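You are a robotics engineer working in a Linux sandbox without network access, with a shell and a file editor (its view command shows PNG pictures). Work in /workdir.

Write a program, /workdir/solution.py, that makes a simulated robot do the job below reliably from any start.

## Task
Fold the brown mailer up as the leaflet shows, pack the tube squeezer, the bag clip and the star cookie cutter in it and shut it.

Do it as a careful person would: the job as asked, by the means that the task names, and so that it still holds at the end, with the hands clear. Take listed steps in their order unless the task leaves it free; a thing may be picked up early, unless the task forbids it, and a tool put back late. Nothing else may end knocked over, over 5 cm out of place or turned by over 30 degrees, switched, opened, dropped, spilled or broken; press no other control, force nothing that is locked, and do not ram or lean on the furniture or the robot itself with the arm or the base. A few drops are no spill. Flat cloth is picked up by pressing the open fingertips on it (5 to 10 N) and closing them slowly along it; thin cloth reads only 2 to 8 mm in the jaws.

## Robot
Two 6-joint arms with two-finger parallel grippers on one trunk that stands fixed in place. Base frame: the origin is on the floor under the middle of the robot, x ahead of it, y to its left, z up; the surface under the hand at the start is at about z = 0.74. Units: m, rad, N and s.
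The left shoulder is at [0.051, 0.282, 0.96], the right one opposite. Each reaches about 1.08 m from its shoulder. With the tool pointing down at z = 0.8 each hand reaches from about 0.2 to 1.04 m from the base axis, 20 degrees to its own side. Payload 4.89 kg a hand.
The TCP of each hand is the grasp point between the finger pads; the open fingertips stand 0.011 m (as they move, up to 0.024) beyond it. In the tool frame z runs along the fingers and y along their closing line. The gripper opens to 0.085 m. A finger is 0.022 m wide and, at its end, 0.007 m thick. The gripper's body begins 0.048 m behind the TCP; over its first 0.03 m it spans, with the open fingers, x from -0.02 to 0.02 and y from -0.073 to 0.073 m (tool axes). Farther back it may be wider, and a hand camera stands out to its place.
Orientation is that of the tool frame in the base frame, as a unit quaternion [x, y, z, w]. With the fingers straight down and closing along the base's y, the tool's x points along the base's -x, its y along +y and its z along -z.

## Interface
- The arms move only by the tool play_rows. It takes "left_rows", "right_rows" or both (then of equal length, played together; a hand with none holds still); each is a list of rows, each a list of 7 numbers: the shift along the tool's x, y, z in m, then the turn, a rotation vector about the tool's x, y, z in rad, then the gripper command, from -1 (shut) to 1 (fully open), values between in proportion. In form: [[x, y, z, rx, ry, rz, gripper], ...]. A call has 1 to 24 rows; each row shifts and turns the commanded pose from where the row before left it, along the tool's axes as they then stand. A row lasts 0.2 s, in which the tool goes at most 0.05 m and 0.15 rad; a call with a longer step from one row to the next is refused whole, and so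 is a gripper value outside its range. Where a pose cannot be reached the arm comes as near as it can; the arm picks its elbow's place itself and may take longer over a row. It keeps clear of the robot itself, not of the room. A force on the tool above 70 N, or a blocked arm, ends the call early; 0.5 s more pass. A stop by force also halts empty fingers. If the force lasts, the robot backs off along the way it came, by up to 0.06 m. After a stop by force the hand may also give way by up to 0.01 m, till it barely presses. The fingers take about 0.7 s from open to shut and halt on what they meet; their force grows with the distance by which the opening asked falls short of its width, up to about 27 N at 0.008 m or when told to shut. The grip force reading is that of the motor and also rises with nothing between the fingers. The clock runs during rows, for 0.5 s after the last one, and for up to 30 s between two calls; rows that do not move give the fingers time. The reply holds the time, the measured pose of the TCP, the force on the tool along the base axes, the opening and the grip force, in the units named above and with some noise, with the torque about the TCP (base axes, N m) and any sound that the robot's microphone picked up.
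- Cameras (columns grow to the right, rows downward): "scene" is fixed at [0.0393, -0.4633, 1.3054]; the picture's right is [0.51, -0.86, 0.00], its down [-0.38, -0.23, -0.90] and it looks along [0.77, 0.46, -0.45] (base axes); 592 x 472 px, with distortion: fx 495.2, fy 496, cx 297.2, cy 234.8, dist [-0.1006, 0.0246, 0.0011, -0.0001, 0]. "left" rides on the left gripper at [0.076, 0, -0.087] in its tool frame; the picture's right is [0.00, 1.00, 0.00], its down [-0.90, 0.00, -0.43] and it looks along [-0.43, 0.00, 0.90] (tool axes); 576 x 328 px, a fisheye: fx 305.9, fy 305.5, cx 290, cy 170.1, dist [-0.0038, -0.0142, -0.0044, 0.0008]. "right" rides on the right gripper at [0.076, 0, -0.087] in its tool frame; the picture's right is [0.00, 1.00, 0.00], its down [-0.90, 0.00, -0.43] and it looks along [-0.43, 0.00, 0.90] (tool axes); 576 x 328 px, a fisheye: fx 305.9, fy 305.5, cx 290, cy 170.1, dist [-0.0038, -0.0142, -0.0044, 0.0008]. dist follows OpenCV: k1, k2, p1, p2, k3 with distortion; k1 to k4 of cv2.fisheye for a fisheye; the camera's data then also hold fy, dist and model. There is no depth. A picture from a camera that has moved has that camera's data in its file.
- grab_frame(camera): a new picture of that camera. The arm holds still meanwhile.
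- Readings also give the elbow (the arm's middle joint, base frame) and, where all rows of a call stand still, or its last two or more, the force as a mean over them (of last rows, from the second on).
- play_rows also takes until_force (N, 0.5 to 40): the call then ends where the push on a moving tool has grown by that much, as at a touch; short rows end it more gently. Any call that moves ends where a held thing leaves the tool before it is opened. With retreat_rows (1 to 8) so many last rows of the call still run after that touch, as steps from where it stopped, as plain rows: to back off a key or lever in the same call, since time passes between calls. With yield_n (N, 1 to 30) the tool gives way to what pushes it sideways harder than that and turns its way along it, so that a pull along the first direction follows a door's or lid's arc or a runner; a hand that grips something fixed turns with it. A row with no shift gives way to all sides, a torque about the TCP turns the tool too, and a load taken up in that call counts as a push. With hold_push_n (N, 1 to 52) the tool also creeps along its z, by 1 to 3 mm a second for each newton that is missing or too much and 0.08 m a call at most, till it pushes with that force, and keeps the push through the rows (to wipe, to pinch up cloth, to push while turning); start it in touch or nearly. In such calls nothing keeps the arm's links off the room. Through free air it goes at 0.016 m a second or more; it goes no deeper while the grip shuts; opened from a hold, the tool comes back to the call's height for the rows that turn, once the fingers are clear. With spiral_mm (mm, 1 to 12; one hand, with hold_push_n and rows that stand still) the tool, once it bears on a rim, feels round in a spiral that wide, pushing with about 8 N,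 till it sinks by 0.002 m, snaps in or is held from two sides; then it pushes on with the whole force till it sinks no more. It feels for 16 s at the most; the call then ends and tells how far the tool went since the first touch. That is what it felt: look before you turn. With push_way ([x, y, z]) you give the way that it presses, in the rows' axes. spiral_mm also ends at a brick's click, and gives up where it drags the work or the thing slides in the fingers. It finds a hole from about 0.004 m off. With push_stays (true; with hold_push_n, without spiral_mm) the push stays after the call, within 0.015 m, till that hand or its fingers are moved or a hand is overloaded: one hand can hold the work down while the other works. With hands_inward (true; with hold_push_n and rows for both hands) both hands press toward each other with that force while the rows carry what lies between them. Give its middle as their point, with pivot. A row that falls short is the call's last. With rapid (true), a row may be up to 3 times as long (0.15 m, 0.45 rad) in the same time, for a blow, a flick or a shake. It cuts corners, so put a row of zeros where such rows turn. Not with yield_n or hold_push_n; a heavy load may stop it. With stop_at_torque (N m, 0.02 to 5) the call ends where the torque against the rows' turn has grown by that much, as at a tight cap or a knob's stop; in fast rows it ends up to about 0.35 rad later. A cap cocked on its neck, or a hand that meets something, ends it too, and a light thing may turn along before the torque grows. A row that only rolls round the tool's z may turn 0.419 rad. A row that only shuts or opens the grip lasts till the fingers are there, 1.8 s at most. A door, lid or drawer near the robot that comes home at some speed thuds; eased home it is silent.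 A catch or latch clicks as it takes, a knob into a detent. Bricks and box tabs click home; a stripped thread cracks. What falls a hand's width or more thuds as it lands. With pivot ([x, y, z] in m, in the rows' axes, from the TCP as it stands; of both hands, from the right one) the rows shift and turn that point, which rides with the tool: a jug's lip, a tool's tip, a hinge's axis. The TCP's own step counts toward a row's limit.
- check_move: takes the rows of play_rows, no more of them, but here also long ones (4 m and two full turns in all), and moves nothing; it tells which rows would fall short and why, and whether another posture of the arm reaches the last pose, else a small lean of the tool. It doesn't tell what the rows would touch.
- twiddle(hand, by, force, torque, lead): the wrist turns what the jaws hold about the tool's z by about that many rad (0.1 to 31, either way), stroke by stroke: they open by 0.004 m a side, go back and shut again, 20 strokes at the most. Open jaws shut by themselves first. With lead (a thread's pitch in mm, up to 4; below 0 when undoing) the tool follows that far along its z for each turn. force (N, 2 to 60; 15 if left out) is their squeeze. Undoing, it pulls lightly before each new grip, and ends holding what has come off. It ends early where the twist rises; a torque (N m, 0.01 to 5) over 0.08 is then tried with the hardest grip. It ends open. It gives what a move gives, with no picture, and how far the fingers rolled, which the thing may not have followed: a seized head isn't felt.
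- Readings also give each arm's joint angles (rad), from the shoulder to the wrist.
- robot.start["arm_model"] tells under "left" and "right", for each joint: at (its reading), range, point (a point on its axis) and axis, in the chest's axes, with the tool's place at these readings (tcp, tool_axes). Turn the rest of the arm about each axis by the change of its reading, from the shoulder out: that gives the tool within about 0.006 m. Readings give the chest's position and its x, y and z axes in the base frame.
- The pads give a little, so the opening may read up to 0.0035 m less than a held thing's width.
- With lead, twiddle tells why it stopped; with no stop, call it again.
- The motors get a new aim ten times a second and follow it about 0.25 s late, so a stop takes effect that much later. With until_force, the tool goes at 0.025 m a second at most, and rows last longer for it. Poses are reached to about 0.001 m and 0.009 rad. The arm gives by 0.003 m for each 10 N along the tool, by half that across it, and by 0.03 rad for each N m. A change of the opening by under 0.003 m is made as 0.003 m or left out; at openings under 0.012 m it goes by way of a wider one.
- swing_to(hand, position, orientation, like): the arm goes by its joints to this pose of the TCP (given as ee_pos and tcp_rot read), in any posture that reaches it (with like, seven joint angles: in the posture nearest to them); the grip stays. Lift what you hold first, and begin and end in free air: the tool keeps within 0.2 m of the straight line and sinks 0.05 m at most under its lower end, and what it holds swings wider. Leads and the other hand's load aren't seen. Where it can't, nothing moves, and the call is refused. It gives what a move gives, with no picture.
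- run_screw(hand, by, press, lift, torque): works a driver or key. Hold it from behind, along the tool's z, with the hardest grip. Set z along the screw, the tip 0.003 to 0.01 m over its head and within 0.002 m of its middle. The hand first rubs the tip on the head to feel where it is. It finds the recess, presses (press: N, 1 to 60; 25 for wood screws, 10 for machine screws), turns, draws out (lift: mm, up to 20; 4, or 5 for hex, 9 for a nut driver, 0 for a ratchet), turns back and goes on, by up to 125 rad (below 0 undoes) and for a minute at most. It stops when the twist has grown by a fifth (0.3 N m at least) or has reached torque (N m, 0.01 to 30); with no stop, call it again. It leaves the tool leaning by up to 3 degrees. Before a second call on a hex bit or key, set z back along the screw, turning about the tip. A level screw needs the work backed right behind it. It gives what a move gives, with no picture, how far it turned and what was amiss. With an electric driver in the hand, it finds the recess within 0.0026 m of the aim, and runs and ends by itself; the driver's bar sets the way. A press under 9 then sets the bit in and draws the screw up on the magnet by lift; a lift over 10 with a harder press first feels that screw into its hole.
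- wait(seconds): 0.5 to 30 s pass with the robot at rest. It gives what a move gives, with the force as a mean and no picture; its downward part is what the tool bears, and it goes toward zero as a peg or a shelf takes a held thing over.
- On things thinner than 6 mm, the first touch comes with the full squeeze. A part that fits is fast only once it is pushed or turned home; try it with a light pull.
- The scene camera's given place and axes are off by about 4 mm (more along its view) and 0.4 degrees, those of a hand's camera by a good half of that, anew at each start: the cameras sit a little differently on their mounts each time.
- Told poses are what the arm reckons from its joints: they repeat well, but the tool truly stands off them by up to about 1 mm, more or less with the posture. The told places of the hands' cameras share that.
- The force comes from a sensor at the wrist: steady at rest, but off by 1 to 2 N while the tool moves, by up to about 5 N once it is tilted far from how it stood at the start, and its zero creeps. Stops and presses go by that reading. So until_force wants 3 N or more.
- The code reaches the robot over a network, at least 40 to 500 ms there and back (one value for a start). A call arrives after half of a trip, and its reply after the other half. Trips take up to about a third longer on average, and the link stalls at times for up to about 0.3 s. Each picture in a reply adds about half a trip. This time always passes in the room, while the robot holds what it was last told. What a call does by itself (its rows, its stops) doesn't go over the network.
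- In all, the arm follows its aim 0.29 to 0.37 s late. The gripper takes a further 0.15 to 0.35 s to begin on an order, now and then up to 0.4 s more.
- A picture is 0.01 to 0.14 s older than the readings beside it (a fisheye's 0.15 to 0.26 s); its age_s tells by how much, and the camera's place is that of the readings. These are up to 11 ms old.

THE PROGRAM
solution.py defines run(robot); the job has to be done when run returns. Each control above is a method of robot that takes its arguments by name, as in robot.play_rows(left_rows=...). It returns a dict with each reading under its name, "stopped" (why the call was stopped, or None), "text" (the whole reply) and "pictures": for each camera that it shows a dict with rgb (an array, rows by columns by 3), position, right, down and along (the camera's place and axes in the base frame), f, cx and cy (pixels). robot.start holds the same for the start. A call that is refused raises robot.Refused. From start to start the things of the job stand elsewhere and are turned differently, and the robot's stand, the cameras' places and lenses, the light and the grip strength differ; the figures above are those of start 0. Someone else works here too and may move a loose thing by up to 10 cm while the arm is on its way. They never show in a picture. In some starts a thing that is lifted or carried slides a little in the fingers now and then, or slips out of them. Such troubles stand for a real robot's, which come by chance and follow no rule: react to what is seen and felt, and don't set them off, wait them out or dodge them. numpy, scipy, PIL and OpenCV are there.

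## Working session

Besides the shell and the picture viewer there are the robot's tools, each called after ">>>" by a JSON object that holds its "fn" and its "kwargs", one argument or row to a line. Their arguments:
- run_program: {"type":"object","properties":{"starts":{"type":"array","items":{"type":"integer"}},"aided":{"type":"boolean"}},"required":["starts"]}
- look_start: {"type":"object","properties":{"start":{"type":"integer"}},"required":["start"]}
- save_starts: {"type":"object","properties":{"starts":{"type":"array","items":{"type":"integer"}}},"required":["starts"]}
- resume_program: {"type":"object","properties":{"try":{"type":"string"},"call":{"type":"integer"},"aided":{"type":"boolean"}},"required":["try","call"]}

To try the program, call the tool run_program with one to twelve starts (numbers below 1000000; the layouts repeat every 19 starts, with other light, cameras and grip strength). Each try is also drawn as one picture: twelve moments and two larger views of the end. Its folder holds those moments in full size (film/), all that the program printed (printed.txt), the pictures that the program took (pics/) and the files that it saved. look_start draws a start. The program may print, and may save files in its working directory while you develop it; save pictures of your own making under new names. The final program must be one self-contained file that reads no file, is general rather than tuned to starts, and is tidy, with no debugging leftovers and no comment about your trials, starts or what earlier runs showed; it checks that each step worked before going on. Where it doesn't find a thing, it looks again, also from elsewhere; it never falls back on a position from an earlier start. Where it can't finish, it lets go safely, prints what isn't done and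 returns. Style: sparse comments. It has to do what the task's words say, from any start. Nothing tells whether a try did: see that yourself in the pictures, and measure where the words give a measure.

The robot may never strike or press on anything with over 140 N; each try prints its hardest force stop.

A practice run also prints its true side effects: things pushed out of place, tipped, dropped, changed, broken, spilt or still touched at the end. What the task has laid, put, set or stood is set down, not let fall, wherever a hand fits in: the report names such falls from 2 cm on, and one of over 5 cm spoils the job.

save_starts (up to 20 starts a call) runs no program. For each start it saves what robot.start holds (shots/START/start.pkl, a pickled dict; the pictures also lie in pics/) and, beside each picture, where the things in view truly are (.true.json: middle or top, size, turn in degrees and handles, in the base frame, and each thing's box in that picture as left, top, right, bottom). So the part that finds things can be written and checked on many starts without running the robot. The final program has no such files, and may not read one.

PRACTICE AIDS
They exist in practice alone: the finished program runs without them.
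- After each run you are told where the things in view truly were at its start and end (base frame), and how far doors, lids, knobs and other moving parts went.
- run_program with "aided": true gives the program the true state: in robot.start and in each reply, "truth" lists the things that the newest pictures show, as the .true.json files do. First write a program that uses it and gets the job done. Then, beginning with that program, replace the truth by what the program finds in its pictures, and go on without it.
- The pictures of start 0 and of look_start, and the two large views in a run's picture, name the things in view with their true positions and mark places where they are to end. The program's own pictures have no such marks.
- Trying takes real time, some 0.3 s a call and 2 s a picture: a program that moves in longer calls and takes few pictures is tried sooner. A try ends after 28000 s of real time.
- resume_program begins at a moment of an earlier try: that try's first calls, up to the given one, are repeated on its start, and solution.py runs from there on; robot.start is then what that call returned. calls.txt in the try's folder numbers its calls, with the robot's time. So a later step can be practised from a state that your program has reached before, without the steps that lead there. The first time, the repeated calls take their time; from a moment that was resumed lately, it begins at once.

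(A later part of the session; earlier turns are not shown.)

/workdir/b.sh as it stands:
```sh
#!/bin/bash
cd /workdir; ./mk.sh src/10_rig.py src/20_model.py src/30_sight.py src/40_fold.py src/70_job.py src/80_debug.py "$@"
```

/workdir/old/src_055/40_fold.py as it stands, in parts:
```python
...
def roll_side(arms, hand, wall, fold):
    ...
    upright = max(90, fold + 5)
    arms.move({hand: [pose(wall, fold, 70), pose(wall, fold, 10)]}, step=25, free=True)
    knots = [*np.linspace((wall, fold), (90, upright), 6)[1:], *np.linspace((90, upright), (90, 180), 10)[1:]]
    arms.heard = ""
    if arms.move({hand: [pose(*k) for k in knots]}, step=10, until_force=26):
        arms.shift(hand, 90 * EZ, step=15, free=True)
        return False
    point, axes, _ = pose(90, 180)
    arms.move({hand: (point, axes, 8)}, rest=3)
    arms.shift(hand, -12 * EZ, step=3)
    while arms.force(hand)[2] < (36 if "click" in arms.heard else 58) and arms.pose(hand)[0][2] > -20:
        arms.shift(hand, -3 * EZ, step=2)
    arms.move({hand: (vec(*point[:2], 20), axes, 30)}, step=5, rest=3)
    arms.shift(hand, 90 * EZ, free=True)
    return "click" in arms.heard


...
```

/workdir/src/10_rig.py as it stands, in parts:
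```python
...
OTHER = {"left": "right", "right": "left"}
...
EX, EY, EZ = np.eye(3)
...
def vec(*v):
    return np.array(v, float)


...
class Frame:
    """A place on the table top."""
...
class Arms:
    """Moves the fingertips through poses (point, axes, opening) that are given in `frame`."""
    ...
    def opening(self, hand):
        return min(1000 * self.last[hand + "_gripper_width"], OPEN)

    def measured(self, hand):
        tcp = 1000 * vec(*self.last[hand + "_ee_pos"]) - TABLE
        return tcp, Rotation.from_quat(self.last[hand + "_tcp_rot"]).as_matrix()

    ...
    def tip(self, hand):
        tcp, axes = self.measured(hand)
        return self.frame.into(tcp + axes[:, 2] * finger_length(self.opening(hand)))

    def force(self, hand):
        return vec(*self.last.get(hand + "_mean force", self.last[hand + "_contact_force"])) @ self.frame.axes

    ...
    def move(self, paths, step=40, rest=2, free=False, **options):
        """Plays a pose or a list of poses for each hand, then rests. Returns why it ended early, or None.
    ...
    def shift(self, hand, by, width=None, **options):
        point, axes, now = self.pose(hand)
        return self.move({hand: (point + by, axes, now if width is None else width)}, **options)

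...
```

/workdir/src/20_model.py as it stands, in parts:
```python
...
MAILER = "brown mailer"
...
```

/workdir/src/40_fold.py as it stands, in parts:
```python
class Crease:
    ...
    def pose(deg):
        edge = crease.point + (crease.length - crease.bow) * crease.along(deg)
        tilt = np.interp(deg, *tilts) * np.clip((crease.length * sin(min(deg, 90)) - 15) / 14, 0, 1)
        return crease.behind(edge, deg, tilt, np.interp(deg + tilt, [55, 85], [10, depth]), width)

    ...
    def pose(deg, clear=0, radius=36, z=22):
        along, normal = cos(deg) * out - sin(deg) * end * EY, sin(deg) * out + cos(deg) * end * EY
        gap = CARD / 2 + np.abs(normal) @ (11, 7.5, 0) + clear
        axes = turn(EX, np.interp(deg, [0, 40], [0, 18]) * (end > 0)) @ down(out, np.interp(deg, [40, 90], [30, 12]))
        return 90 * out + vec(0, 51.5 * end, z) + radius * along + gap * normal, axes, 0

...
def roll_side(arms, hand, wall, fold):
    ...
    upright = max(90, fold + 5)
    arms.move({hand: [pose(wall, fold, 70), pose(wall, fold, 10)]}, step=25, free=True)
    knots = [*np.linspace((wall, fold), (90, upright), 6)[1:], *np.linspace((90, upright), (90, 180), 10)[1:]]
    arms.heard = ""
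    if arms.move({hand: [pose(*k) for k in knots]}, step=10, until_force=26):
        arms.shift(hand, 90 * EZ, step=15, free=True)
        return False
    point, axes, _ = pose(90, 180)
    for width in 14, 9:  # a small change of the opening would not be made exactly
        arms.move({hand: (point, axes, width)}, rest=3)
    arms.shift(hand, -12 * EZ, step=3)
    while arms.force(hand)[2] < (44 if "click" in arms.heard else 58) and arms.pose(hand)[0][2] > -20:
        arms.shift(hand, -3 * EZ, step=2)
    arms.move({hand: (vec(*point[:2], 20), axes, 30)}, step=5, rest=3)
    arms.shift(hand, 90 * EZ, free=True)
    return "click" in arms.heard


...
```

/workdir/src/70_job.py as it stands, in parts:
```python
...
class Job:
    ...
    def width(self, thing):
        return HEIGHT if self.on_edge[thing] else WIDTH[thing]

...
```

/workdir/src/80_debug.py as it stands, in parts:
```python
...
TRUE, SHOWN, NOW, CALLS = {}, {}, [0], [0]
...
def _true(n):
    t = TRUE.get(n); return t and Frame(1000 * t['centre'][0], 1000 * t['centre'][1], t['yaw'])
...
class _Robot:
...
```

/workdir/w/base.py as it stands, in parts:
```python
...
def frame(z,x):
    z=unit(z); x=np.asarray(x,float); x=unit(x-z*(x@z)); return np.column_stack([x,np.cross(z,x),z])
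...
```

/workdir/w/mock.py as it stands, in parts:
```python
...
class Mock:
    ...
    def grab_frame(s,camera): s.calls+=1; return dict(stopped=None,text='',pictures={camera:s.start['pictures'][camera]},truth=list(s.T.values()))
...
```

View /workdir/w/extra.png

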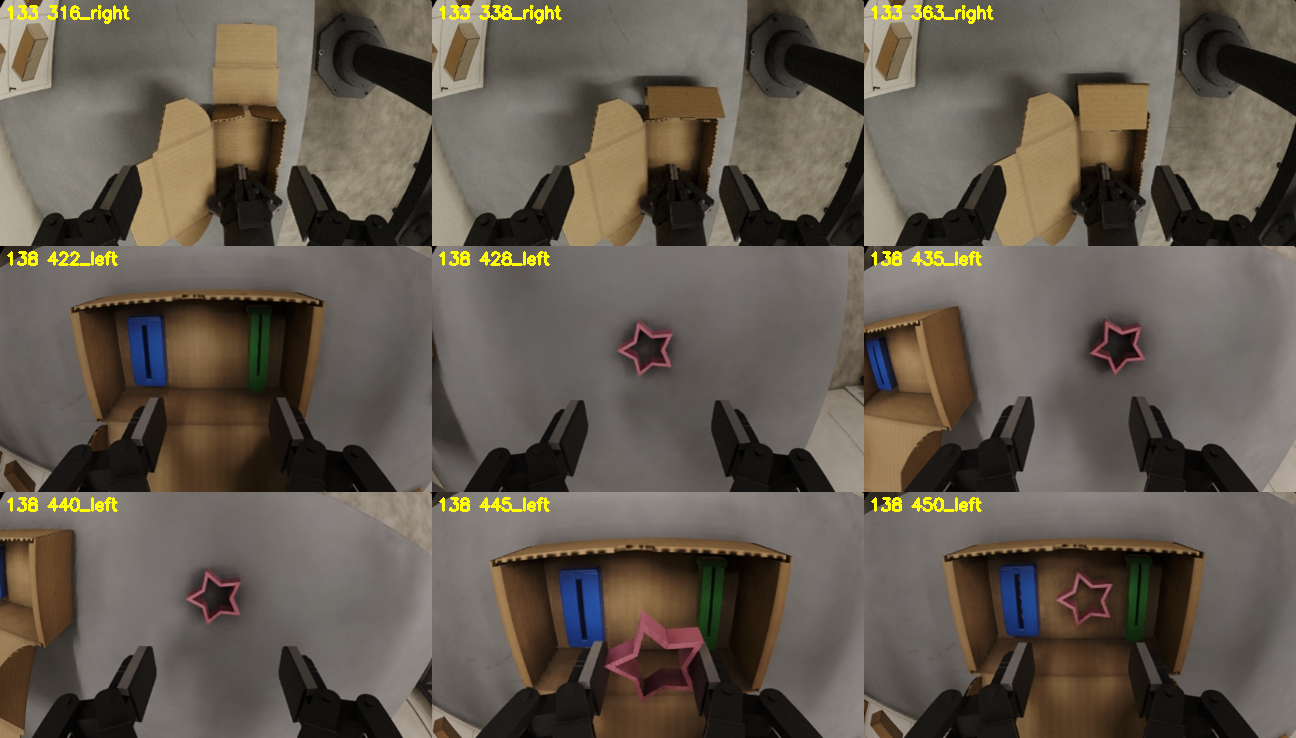

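```bash
cd /workdir && for d in runs/05[678]_start* runs/063_start*; do awk -v n=${d#runs/} '$4=="wait"{w[++k]=$1} END{printf "%s:%d/%d ", n, w[12]-w[11], w[14]-w[13]}' $d/calls.txt; done; echo; cat > w/x.py <<'E'


def run(robot):
    np.set_printoptions(precision=1, suppress=True)
    r = _Robot(robot)
    a = Arms(r)
    h = "right"
    r.grab_frame(camera="scene"); r.grab_frame(camera="left")
    a.frame = _true(MAILER) or Frame(669, 111, -90)
    print("frame", a.frame.origin, a.frame.yaw, "tool y", a.frame.axes.T @ a.measured(h)[1][:, 1] * 100)
    def show():
        r.grab_frame(camera=OTHER[h]); r.grab_frame(camera="scene")
        print(a.tip(h).round(1), a.force(h).round(), "w", round(a.opening(h), 1), "g", a.last[h + "_finger_force"], [TRUE[n]["now"] for n in (h + " top", h + " inner", h + " outer") if n in TRUE], "click" * ("click" in a.heard))
    show()
    a.width[h] = 9
    a.shift(h, -12 * EZ, step=3); show()
    while a.force(h)[2] < 56:
        a.shift(h, -3 * EZ, step=2)
        show()
E
./b.sh w/x.py
```

```text
056_start100:41/26 056_start101:42/26 056_start102:40/26 056_start103:52/20 056_start104:43/22 056_start105:44/27 056_start106:44/23 056_start107:39/25 056_start108:42/26 056_start109:38/22 057_start110:41/22 057_start111:41/27 057_start112:42/22 057_start113:43/28 057_start114:45/27 057_start115:41/22 057_start116:42/25 057_start117:39/22 057_start118:40/27 057_start119:41/26 058_start120:42/24 058_start121:41/27 058_start122:43/23 058_start123:41/27 058_start124:38/23 058_start125:44/24 058_start126:41/28 058_start127:43/28 058_start128:41/23 058_start129:41/27 063_start130:44/30 063_start131:40/28 063_start132:47/30 063_start133:45/57 063_start134:44/24 063_start135:44/31 063_start136:43/25 063_start137:43/30 063_start138:44/27 063_start142:44/30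 
built
```

>>> {"fn": "resume_program", "kwargs": {
  "try": "063_start133",
  "call": 297,
  "aided": true
}}

```text
start 133: the program ran to its end; ended at 756 s after 38 calls; force stops 0; side effects: post mailer right side is still touched; post mailer right roll is still touched; post mailer right inner is still touched; picture: runs/064_start133/film.png
truly, at the start (base frame, m): brown mailer middle [0.743, -0.037, 0.741], turned -118.0 degrees; tube squeezer middle [0.766, -0.257, 0.748], turned -93.0 degrees; brown mailer inside top [0.746, -0.039, 0.743], turned -118.0 degrees; bag clip middle [0.793, 0.292, 0.748], turned -39.0 degrees; star cookie cutter middle [0.709, 0.412, 0.748], turned -161.0 degrees; brown mailer right inner wall middle [0.651, -0.207, 0.741], turned to -0.0 degrees (shut 90.0, open 0.0); brown mailer right wall top middle [0.667, -0.177, 0.741], turned to -0.0 degrees (shut 90.0, open 0.0); brown mailer right outer wall middle [0.683, -0.147, 0.741], turned to -0.0 degrees (shut 90.0, open 0.0); brown mailer right front ear middle [0.618, -0.097, 0.741], turned to -0.0 degrees (shut 90.0, open 0.0); brown mailer right back ear middle [0.761, -0.174, 0.741], turned to 0.0 degrees (shut 90.0, open 0.0); brown mailer front wall middle [0.67, 0.003, 0.741], turned to 0.0 degrees (shut 90.0, open 0.0); brown mailer right lid wing middle [0.837, -0.207, 0.741], turned to 0.0 degrees (shut 90.0, open 0.0); brown mailer back wall middle [0.816, -0.076, 0.741], turned to -0.0 degrees (shut 90.0, open 0.0); brown mailer lid middle [0.887, -0.115, 0.741], turned to -0.0 degrees (shut 90.0, open 0.0); brown mailer left front ear middle [0.724, 0.101, 0.741], turned to -0.0 degrees (shut 90.0, open 0.0); brown mailer left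 inner wall middle [0.835, 0.134, 0.741], turned to -0.0 degrees (shut 90.0, open 0.0)
truly, at the end (base frame, m): brown mailer middle [0.671, 0.12, 0.741], turned -89.0 degrees; bag clip middle [0.638, 0.52, 0.748], turned 0.0 degrees; star cookie cutter middle [0.757, 0.526, 0.748], turned -145.0 degrees; brown mailer right inner wall middle [0.672, 0.033, 0.776], turned to 108.5 degrees (shut 90.0, open 0.0); brown mailer right outer wall middle [0.673, 0.026, 0.773], turned to 89.9 degrees (shut 90.0, open 0.0); brown mailer right wall top middle [0.672, 0.029, 0.806], turned to 70.0 degrees (shut 90.0, open 0.0); brown mailer right front ear middle [0.643, 0.029, 0.772], turned to 89.5 degrees (shut 90.0, open 0.0); brown mailer left outer wall middle [0.669, 0.213, 0.773], turned to 89.5 degrees (shut 90.0, open 0.0); brown mailer back wall middle [0.723, 0.121, 0.773], turned to 88.5 degrees (shut 90.0, open 0.0); brown mailer left wall top middle [0.669, 0.21, 0.805], turned to 89.1 degrees (shut 90.0, open 0.0); brown mailer front wall middle [0.618, 0.118, 0.773], turned to 88.8 degrees (shut 90.0, open 0.0); brown mailer right lid wing middle [0.76, 0.016, 0.841], turned to 0.0 degrees (shut 90.0, open 0.0); brown mailer lid middle [0.757, 0.121, 0.841], turned to -41.2 degrees (shut 90.0, open 0.0); brown mailer left lid wing middle [0.755, 0.226, 0.841], turned to 0.2 degrees (shut 90.0, open 0.0); brown mailer tuck flap middle [0.81, 0.122, 0.899], turned to 0.9 degrees (shut 90.0, open 0.0)
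truly, parts that move: brown mailer right inner wall turns from 90 (shut) to 0 (open) degrees: -0 at the start, -0.1 to 122.3 on the way, 108.5 at the end; brown mailer right wall top turns from 90 (shut) to 0 (open) degrees: -0 at the start, -0 to 70 on the way, 70 at the end; brown mailer right outer wall turns from 90 (shut) to 0 (open) degrees: -0 at the start, -0.1 to 90.5 on the way, 89.9 at the end; brown mailer right front ear turns from 90 (shut) to 0 (open) degrees: -0 at the start, -21 to 150.3 on the way, 89.5 at the end; brown mailer right back ear turns from 90 (shut) to 0 (open) degrees: 0 at the start, -25.1 to 149.7 on the way, 89.5 at the end; brown mailer front wall turns from 90 (shut) to 0 (open) degrees: 0 at the start, 0 to 144 on the way, 88.8 at the end; brown mailer right lid wing turns from 90 (shut) to 0 (open) degrees: 0 at the start, 0 to 0 on the way, 0 at the end; brown mailer back wall turns from 90 (shut) to 0 (open) degrees: -0 at the start, -0 to 145.5 on the way, 88.5 at the end
frame [672. 118.   0.] -90.0 tool y [-100.    -0.3   -0.3]
[88.5 21.8 25.4] [-1.  0. -1.] w 11.2 g 3.8 [55.7, 121.4, 90.4] 
[88.6 22.6 17.5] [2. 1. 5.] w 11.2 g 3.2 [57.0, 120.7, 90.4] 
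[88.5 22.5 16.7] [ 2.  1. 11.] w 10.4 g 2.0 [58.6, 119.6, 90.4] 
[88.6 22.2 15.5] [ 2.  1. 14.] w 10.8 g 2.9 [69.3, 109.4, 89.9] 
[88.5 22.1 15.1] [ 3.  1. 19.] w 10.4 g 2.7 [69.4, 109.3, 89.9] 
[88.2 21.8 14.7] [ 4.  1. 25.] w 10.4 g 3.0 [69.6, 109.1, 89.9] 
[87.8 23.2 15. ] [ 3. -1. 33.] w 10.4 g 2.5 [69.7, 109.0, 89.9] 
[87.6 23.2 14.8] [ 4. -3. 38.] w 10.8 g 2.8 [69.7, 108.9, 89.9] 
[87.6 23.2 14.5] [ 4. -3. 44.] w 10.8 g 2.7 [69.8, 108.8, 89.9] 
[87.9 22.9 14.3] [ 5. -3. 50.] w 10.8 g 2.9 [69.9, 108.7, 89.9] 
[87.8 22.8 14.1] [ 5. -2. 54.] w 10.8 g 3.1 [69.9, 108.7, 89.9] 
[87.7 22.8 13.9] [ 5. -2. 60.] w 10.8 g 2.2 [70.0, 108.5, 89.9]
```

```bash
cd /workdir && python3 - <<'E'
p='src/40_fold.py'; s=open(p).read()
old="    for width in 14, 9:  # a small change of the opening would not be made exactly\n        arms.move({hand: (point, axes, width)}, rest=3)\n"
new="    arms.move({hand: (point, axes, 8)}, rest=3)\n"
assert s.count(old)==1; s=s.replace(old,new)
old="    arms.move({hand: (vec(*point[:2], 20), axes, 30)}, step=5, rest=3)\n"
new="    arms.shift(hand, 0 * EZ, 14, rest=5)  # without the fingers' drag, the whole push seats the tab\n"+old
assert s.count(old)==1; open(p,'w').write(s.replace(old,new))
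E
cat > w/x.py <<'E'


def run(robot):
    np.set_printoptions(precision=1, suppress=True)
    r = _Robot(robot)
    a = Arms(r)
    h = "left"
    a.frame = Frame(512, 122, -91)
    def show():
        r.grab_frame(camera=OTHER[h]); r.grab_frame(camera="scene")
        print(a.tip(h).round(1), a.force(h).round(), "w", round(a.opening(h), 1), [TRUE[n]["now"] for n in (h + " top", h + " inner", h + " outer") if n in TRUE], "click" * ("click" in a.heard))
    a.width[h] = 8
    point, axes, _ = a.pose(h)
    a.shift(h, -12 * EZ, step=3); show()
    while a.force(h)[2] < 46:
        a.shift(h, -3 * EZ, step=2)
    show()
    a.shift(h, 0 * EZ, 14, rest=5); show()
    a.move({h: (vec(*point[:2], 20), axes, 30)}, step=5, rest=3); show()
    a.shift(h, 90 * EZ, free=True); show()
E
./b.sh w/x.py
```

```text
built
```

>>> {"fn": "resume_program", "kwargs": {
  "try": "058_start123",
  "call": 237,
  "aided": true
}}

```text
start 123: the program ran to its end; ended at 580 s after 20 calls; force stops 0; side effects: post mailer is still touched; picture: runs/065_start123/film.png
truly, at the start (base frame, m): brown mailer middle [0.701, 0.119, 0.741], turned 143.0 degrees; tube squeezer middle [0.616, -0.274, 0.748], turned 8.0 degrees; brown mailer inside top [0.699, 0.116, 0.743], turned 143.0 degrees; bag clip middle [0.861, 0.299, 0.748], turned -26.0 degrees; star cookie cutter middle [0.541, 0.358, 0.748], turned -160.0 degrees; brown mailer right inner wall middle [0.547, 0.237, 0.741], turned to -0.0 degrees (shut 90.0, open 0.0); brown mailer right front ear middle [0.661, 0.252, 0.741], turned to -0.0 degrees (shut 90.0, open 0.0); brown mailer right wall top middle [0.574, 0.216, 0.741], turned to -0.0 degrees (shut 90.0, open 0.0); brown mailer right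 outer wall middle [0.601, 0.195, 0.741], turned to -0.0 degrees (shut 90.0, open 0.0); brown mailer tuck flap middle [0.554, -0.073, 0.741], turned to -0.0 degrees (shut 90.0, open 0.0); brown mailer lid middle [0.601, -0.012, 0.741], turned to -0.0 degrees (shut 90.0, open 0.0); brown mailer left lid wing middle [0.685, -0.075, 0.741], turned to 0.0 degrees (shut 90.0, open 0.0); brown mailer right back ear middle [0.562, 0.123, 0.741], turned to 0.0 degrees (shut 90.0, open 0.0); brown mailer front wall middle [0.751, 0.185, 0.741], turned to 0.0 degrees (shut 90.0, open 0.0); brown mailer right lid wing middle [0.518, 0.052, 0.741], turned to 0.0 degrees (shut 90.0, open 0.0); brown mailer back wall middle [0.651, 0.053, 0.741], turned to -0.0 degrees (shut 90.0, open 0.0)
truly, at the end (base frame, m): brown mailer middle [0.517, 0.122, 0.741], turned -88.0 degrees; bag clip middle [0.484, 0.518, 0.748], turned 0.0 degrees; star cookie cutter middle [0.602, 0.526, 0.748], turned -146.0 degrees; brown mailer left wall top middle [0.514, 0.213, 0.805], turned to 84.6 degrees (shut 90.0, open 0.0); brown mailer right back ear middle [0.549, 0.033, 0.772], turned to 87.9 degrees (shut 90.0, open 0.0); brown mailer back wall middle [0.569, 0.124, 0.773], turned to 88.0 degrees (shut 90.0, open 0.0); brown mailer right front ear middle [0.49, 0.031, 0.772], turned to 89.3 degrees (shut 90.0, open 0.0); brown mailer front wall middle [0.465, 0.121, 0.773], turned to 88.5 degrees (shut 90.0, open 0.0); brown mailer left inner wall middle [0.514, 0.209, 0.774], turned to 94.8 degrees (shut 90.0, open 0.0); brown mailer left outer wall middle [0.514, 0.216, 0.773], turned to 89.6 degrees (shut 90.0, open 0.0); brown mailer left lid wing middle [0.602, 0.23, 0.84], turned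 to -0.2 degrees (shut 90.0, open 0.0); brown mailer left front ear middle [0.485, 0.212, 0.772], turned to 89.4 degrees (shut 90.0, open 0.0); brown mailer right outer wall middle [0.52, -0.003, 0.742], turned to 0.1 degrees (shut 90.0, open 0.0); brown mailer lid middle [0.605, 0.125, 0.84], turned to -42.1 degrees (shut 90.0, open 0.0); brown mailer right wall top middle [0.521, -0.037, 0.742], turned to 0.3 degrees (shut 90.0, open 0.0); brown mailer right lid wing middle [0.608, 0.02, 0.84], turned to 0.0 degrees (shut 90.0, open 0.0)
truly, parts that move: brown mailer right inner wall turns from 90 (shut) to 0 (open) degrees: -0 at the start, -0 to -0 on the way, -0 at the end; brown mailer right front ear turns from 90 (shut) to 0 (open) degrees: -0 at the start, -0 to 89.3 on the way, 89.3 at the end; brown mailer right wall top turns from 90 (shut) to 0 (open) degrees: -0 at the start, -0 to 0.3 on the way, 0.3 at the end; brown mailer right outer wall turns from 90 (shut) to 0 (open) degrees: -0 at the start, -0 to 0.1 on the way, 0.1 at the end; brown mailer tuck flap turns from 90 (shut) to 0 (open) degrees: -0 at the start, -0 to -0 on the way, -0 at the end; brown mailer lid turns from 90 (shut) to 0 (open) degrees: -0 at the start, -42.1 to -0 on the way, -42.1 at the end; brown mailer left lid wing turns from 90 (shut) to 0 (open) degrees: 0 at the start, -0.2 to 0 on the way, -0.2 at the end; brown mailer right back ear turns from 90 (shut) to 0 (open) degrees: 0 at the start, 0 to 87.9 on the way, 87.9 at the end
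[-91.4  23.4  24.1] [-2. -0. 26.] w 9.2 [61.0, 118.6, 90.4] 
[-91.5  23.2  14.9] [-3.  0. 50.] w 9.7 [76.2, 104.1, 90.0] 
[-91.5  22.3  15.3] [-1.  1.  1.] w 14.3 [73.6, 105.5, 89.9] 
[-90.5  21.7  13.1] [-1. -3. 38.] w 30.4 [86.1, 93.2, 89.8] click
[-91.9  22.8  89.9] [-0. -1. -0.] w 30.4 [84.6, 94.8, 89.6] click
```

```bash
cd /workdir && python3 - <<'E'
p='src/40_fold.py'; s=open(p).read()
i=s.index("    arms.move({hand: (point, axes, 8)}, rest=3)\n"); j=s.index("    arms.move({hand: (vec(*point[:2], 20), axes, 30)}")
new='''    for width, seating in (8, 0), (14, 40):  # the second press is free of the fingers' drag
        arms.move({hand: (point, axes, width)}, step=5, rest=3)
        arms.shift(hand, -12 * EZ, step=3)
        while arms.force(hand)[2] < (seating if "click" in arms.heard else 56) and arms.pose(hand)[0][2] > -20:
            arms.shift(hand, -3 * EZ, step=2)
'''
open(p,'w').write(s[:i]+new+s[j:])
E
cat > w/press2.py <<'E'


def run(robot):
    np.set_printoptions(precision=1, suppress=True)
    r = _Robot(robot)
    a = Arms(r)
    h = HAND
    a.frame = FRAME
    def show():
        r.grab_frame(camera=OTHER[h]); r.grab_frame(camera="scene")
        print(a.tip(h).round(1), a.pose(h)[0][2].round(), a.force(h).round(), "w", round(a.opening(h), 1), [TRUE[n]["now"] for n in (h + " top", h + " inner", h + " outer") if n in TRUE], "click" * ("click" in a.heard))
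    a.width[h] = 9.7
    point, axes, _ = a.pose(h)
    point[2] = 25.5
    for width, seating in (8, 0), (14, 40):
        a.move({h: (point, axes, width)}, step=5, rest=3); show()
        a.shift(h, -12 * EZ, step=3); show()
        while a.force(h)[2] < (seating if "click" in a.heard else 56) and a.pose(h)[0][2] > -20:
            a.shift(h, -3 * EZ, step=2)
        show()
    a.move({h: (vec(*point[:2], 20), axes, 30)}, step=5, rest=3); show()
    a.shift(h, 90 * EZ, free=True); show()
E
(echo 'HAND, FRAME = "left", Frame(512, 122, -91)'; cat w/press2.py) > w/x.py; ./b.sh w/x.py
```

```text
built
```

>>> {"fn": "resume_program", "kwargs": {
  "try": "058_start123",
  "call": 236,
  "aided": true
}}

```text
start 123: the program ran to its end; ended at 588 s after 31 calls; force stops 0; side effects: post mailer is still touched; picture: runs/066_start123/film.png
truly, at the start (base frame, m): brown mailer middle [0.701, 0.119, 0.741], turned 143.0 degrees; tube squeezer middle [0.616, -0.274, 0.748], turned 8.0 degrees; brown mailer inside top [0.699, 0.116, 0.743], turned 143.0 degrees; bag clip middle [0.861, 0.299, 0.748], turned -26.0 degrees; star cookie cutter middle [0.541, 0.358, 0.748], turned -160.0 degrees; brown mailer right inner wall middle [0.547, 0.237, 0.741], turned to -0.0 degrees (shut 90.0, open 0.0); brown mailer right front ear middle [0.661, 0.252, 0.741], turned to -0.0 degrees (shut 90.0, open 0.0); brown mailer right wall top middle [0.574, 0.216, 0.741], turned to -0.0 degrees (shut 90.0, open 0.0); brown mailer right outer wall middle [0.601, 0.195, 0.741], turned to -0.0 degrees (shut 90.0, open 0.0); brown mailer tuck flap middle [0.554, -0.073, 0.741], turned to -0.0 degrees (shut 90.0, open 0.0); brown mailer lid middle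 [0.601, -0.012, 0.741], turned to -0.0 degrees (shut 90.0, open 0.0); brown mailer left lid wing middle [0.685, -0.075, 0.741], turned to 0.0 degrees (shut 90.0, open 0.0); brown mailer right back ear middle [0.562, 0.123, 0.741], turned to 0.0 degrees (shut 90.0, open 0.0); brown mailer front wall middle [0.751, 0.185, 0.741], turned to 0.0 degrees (shut 90.0, open 0.0); brown mailer right lid wing middle [0.518, 0.052, 0.741], turned to 0.0 degrees (shut 90.0, open 0.0); brown mailer back wall middle [0.651, 0.053, 0.741], turned to -0.0 degrees (shut 90.0, open 0.0)
truly, at the end (base frame, m): brown mailer middle [0.517, 0.123, 0.741], turned -89.0 degrees; tube squeezer middle [0.616, -0.274, 0.748], turned 8.0 degrees; bag clip middle [0.484, 0.518, 0.748], turned 0.0 degrees; star cookie cutter middle [0.602, 0.526, 0.748], turned -146.0 degrees; brown mailer right back ear middle [0.549, 0.033, 0.772], turned to 87.9 degrees (shut 90.0, open 0.0); brown mailer left wall top middle [0.515, 0.213, 0.804], turned to 93.4 degrees (shut 90.0, open 0.0); brown mailer back wall middle [0.569, 0.124, 0.773], turned to 88.3 degrees (shut 90.0, open 0.0); brown mailer right front ear middle [0.49, 0.032, 0.772], turned to 89.3 degrees (shut 90.0, open 0.0); brown mailer front wall middle [0.465, 0.121, 0.773], turned to 88.5 degrees (shut 90.0, open 0.0); brown mailer left lid wing middle [0.602, 0.23, 0.84], turned to -0.2 degrees (shut 90.0, open 0.0); brown mailer right outer wall middle [0.52, -0.002, 0.742], turned to 0.2 degrees (shut 90.0, open 0.0); brown mailer left inner wall middle [0.515, 0.209, 0.773], turned to 85.9 degrees (shut 90.0, open 0.0); brown mailer left outer wall middle [0.515, 0.216, 0.773], turned to 89.6 degrees (shut 90.0, open 0.0); brown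 mailer left front ear middle [0.485, 0.212, 0.772], turned to 89.4 degrees (shut 90.0, open 0.0); brown mailer lid middle [0.605, 0.125, 0.841], turned to -42.1 degrees (shut 90.0, open 0.0); brown mailer right wall top middle [0.521, -0.037, 0.742], turned to 0.3 degrees (shut 90.0, open 0.0)
truly, parts that move: brown mailer right inner wall turns from 90 (shut) to 0 (open) degrees: -0 at the start, -0 to -0 on the way, -0 at the end; brown mailer right front ear turns from 90 (shut) to 0 (open) degrees: -0 at the start, -0 to 89.3 on the way, 89.3 at the end; brown mailer right wall top turns from 90 (shut) to 0 (open) degrees: -0 at the start, -0 to 0.3 on the way, 0.3 at the end; brown mailer right outer wall turns from 90 (shut) to 0 (open) degrees: -0 at the start, -0 to 0.2 on the way, 0.2 at the end; brown mailer tuck flap turns from 90 (shut) to 0 (open) degrees: -0 at the start, -0 to -0 on the way, -0 at the end; brown mailer lid turns from 90 (shut) to 0 (open) degrees: -0 at the start, -42.1 to -0 on the way, -42.1 at the end; brown mailer left lid wing turns from 90 (shut) to 0 (open) degrees: 0 at the start, -0.2 to 0 on the way, -0.2 at the end; brown mailer right back ear turns from 90 (shut) to 0 (open) degrees: 0 at the start, 0 to 87.9 on the way, 87.9 at the end
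[-91.4  22.8  24.5] 25.0 [-1.  0.  6.] w 9.2 [60.5, 119.1, 90.4] 
[-91.2  22.3  16.4] 13.0 [-2. -3. 15.] w 9.2 [64.7, 115.1, 90.2] 
[-91.6  21.7  12.7] 1.0 [-3. -1. 40.] w 9.7 [83.6, 96.8, 89.7] click
[-90.7  21.9  22.3] 25.0 [-0. -0.  0.] w 14.1 [84.2, 95.1, 89.6] click
[-91.1  21.7  13.5] 13.0 [ 0. -2. 10.] w 14.1 [84.4, 94.9, 89.7] click
[-90.9  20.8  11. ] -2.0 [-1. -1. 43.] w 14.3 [94.8, 85.6, 89.8] click
[-91.3  21.9  16.5] 20.0 [-0. -0. -0.] w 29.7 [93.4, 85.9, 89.6] click
[-91.6  21.8 106.7] 107.0 [-0. -0. -0.] w 29.7 [93.4, 85.9, 89.6] click
```

```bash
cd /workdir && (echo 'HAND, FRAME = "right", Frame(672, 118, -90)'; cat w/press2.py) > w/x.py; ./b.sh w/x.py
```

```text
built
```

>>> {"fn": "resume_program", "kwargs": {
  "try": "063_start133",
  "call": 294,
  "aided": true
}}

```text
start 133: the program ran to its end; ended at 760 s after 33 calls; force stops 0; side effects: post mailer is still touched; picture: runs/067_start133/film.png
truly, at the start (base frame, m): brown mailer middle [0.743, -0.037, 0.741], turned -118.0 degrees; tube squeezer middle [0.766, -0.257, 0.748], turned -93.0 degrees; brown mailer inside top [0.746, -0.039, 0.743], turned -118.0 degrees; bag clip middle [0.793, 0.292, 0.748], turned -39.0 degrees; star cookie cutter middle [0.709, 0.412, 0.748], turned -161.0 degrees; brown mailer right inner wall middle [0.651, -0.207, 0.741], turned to -0.0 degrees (shut 90.0, open 0.0); brown mailer right wall top middle [0.667, -0.177, 0.741], turned to -0.0 degrees (shut 90.0, open 0.0); brown mailer right outer wall middle [0.683, -0.147, 0.741], turned to -0.0 degrees (shut 90.0, open 0.0); brown mailer right front ear middle [0.618, -0.097, 0.741], turned to -0.0 degrees (shut 90.0, open 0.0); brown mailer right back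 ear middle [0.761, -0.174, 0.741], turned to 0.0 degrees (shut 90.0, open 0.0); brown mailer front wall middle [0.67, 0.003, 0.741], turned to 0.0 degrees (shut 90.0, open 0.0); brown mailer right lid wing middle [0.837, -0.207, 0.741], turned to 0.0 degrees (shut 90.0, open 0.0); brown mailer back wall middle [0.816, -0.076, 0.741], turned to -0.0 degrees (shut 90.0, open 0.0); brown mailer lid middle [0.887, -0.115, 0.741], turned to -0.0 degrees (shut 90.0, open 0.0); brown mailer left front ear middle [0.724, 0.101, 0.741], turned to -0.0 degrees (shut 90.0, open 0.0); brown mailer left inner wall middle [0.835, 0.134, 0.741], turned to -0.0 degrees (shut 90.0, open 0.0)
truly, at the end (base frame, m): brown mailer middle [0.672, 0.121, 0.741], turned -90.0 degrees; tube squeezer middle [0.638, -0.33, 0.748], turned 180.0 degrees; brown mailer inside top [0.676, 0.121, 0.743], turned -90.0 degrees; bag clip middle [0.638, 0.52, 0.748], turned 0.0 degrees; star cookie cutter middle [0.757, 0.526, 0.748], turned -145.0 degrees; brown mailer left inner wall middle [0.672, 0.207, 0.774], turned to 90.3 degrees (shut 90.0, open 0.0); brown mailer left outer wall middle [0.671, 0.215, 0.773], turned to 89.6 degrees (shut 90.0, open 0.0); brown mailer back wall middle [0.724, 0.121, 0.773], turned to 89.3 degrees (shut 90.0, open 0.0); brown mailer left wall top middle [0.671, 0.211, 0.805], turned to 89.0 degrees (shut 90.0, open 0.0); brown mailer front wall middle [0.62, 0.121, 0.773], turned to 89.4 degrees (shut 90.0, open 0.0); brown mailer right wall top middle [0.672, 0.031, 0.804], turned to 94.0 degrees (shut 90.0, open 0.0); brown mailer right lid wing middle [0.758, 0.016, 0.842], turned to 0.0 degrees (shut 90.0, open 0.0); brown mailer right inner wall middle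 [0.672, 0.035, 0.773], turned to 85.4 degrees (shut 90.0, open 0.0); brown mailer right outer wall middle [0.672, 0.028, 0.773], turned to 89.6 degrees (shut 90.0, open 0.0); brown mailer right front ear middle [0.643, 0.031, 0.772], turned to 89.4 degrees (shut 90.0, open 0.0); brown mailer lid middle [0.758, 0.121, 0.842], turned to -41.3 degrees (shut 90.0, open 0.0)
truly, parts that move: brown mailer right inner wall turns from 90 (shut) to 0 (open) degrees: -0 at the start, -0.1 to 122.3 on the way, 85.4 at the end; brown mailer right wall top turns from 90 (shut) to 0 (open) degrees: -0 at the start, -0 to 94.5 on the way, 94 at the end; brown mailer right outer wall turns from 90 (shut) to 0 (open) degrees: -0 at the start, -0.1 to 90.4 on the way, 89.6 at the end; brown mailer right front ear turns from 90 (shut) to 0 (open) degrees: -0 at the start, -21 to 150.3 on the way, 89.4 at the end; brown mailer right back ear turns from 90 (shut) to 0 (open) degrees: 0 at the start, -25.1 to 149.7 on the way, 89.4 at the end; brown mailer front wall turns from 90 (shut) to 0 (open) degrees: 0 at the start, 0 to 144 on the way, 89.4 at the end; brown mailer right lid wing turns from 90 (shut) to 0 (open) degrees: 0 at the start, 0 to 0 on the way, 0 at the end; brown mailer back wall turns from 90 (shut) to 0 (open) degrees: -0 at the start, -0 to 145.5 on the way, 89.3 at the end
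[86.3 22.7 26.2] 26.0 [2. 0. 1.] w 10.4 [56.8, 121.2, 90.4] 
[86.3 22.9 17.3] 14.0 [ 3. -0.  8.] w 9.7 [59.7, 119.6, 90.4] 
[86.5 22.9 14.4] 4.0 [ 6. -1. 19.] w 9.4 [80.8, 99.6, 89.7] click
[86.  22.  25.7] 26.0 [ 1.  0. -2.] w 15.1 [81.0, 98.3, 89.6] click
[86.1 21.7 14.7] 14.0 [1. 0. 1.] w 15.1 [81.0, 98.3, 89.6] click
[84.7 20.3 11.5] -10.0 [ 2. -0. 42.] w 15.1 [94.5, 85.9, 90.1] click
[86.1 21.3 21.1] 20.0 [ 1. -0. -2.] w 31.3 [94.0, 85.4, 89.6] click
[ 86.5  21.6 110.8] 111.0 [ 1. -0. -1.] w 31.3 [94.0, 85.4, 89.6] click
```

```bash
cd /workdir && cat mk.sh && ./mk.sh src/10_rig.py src/20_model.py src/30_sight.py src/40_fold.py src/70_job.py && diff old/final_a.py solution.py; cp solution.py old/final_d.py; wc -l solution.py; python3 -c "import ast;ast.parse(open('solution.py').read())"
```

```text
#!/bin/bash
cd /workdir; cat "$@" > solution.py; python3 -m py_compile solution.py && echo built
built
612,615c612,616
<     arms.move({hand: (point, axes, 8)}, rest=3)
<     arms.shift(hand, -12 * EZ, step=3)
<     while arms.force(hand)[2] < (36 if "click" in arms.heard else 58) and arms.pose(hand)[0][2] > -20:
<         arms.shift(hand, -3 * EZ, step=2)
---
>     for width, seating in (8, 0), (14, 40):  # the second press is free of the fingers' drag
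>         arms.move({hand: (point, axes, width)}, step=5, rest=3)
>         arms.shift(hand, -12 * EZ, step=3)
>         while arms.force(hand)[2] < (seating if "click" in arms.heard else 56) and arms.pose(hand)[0][2] > -20:
>             arms.shift(hand, -3 * EZ, step=2)
1128c1129
<         self.until(f"fold the {hand} wing", lambda: angles[name] > 89, step)
---
>         self.until(f"fold the {hand} wing", lambda: angles[name] > 85, step)
1250 solution.py
```

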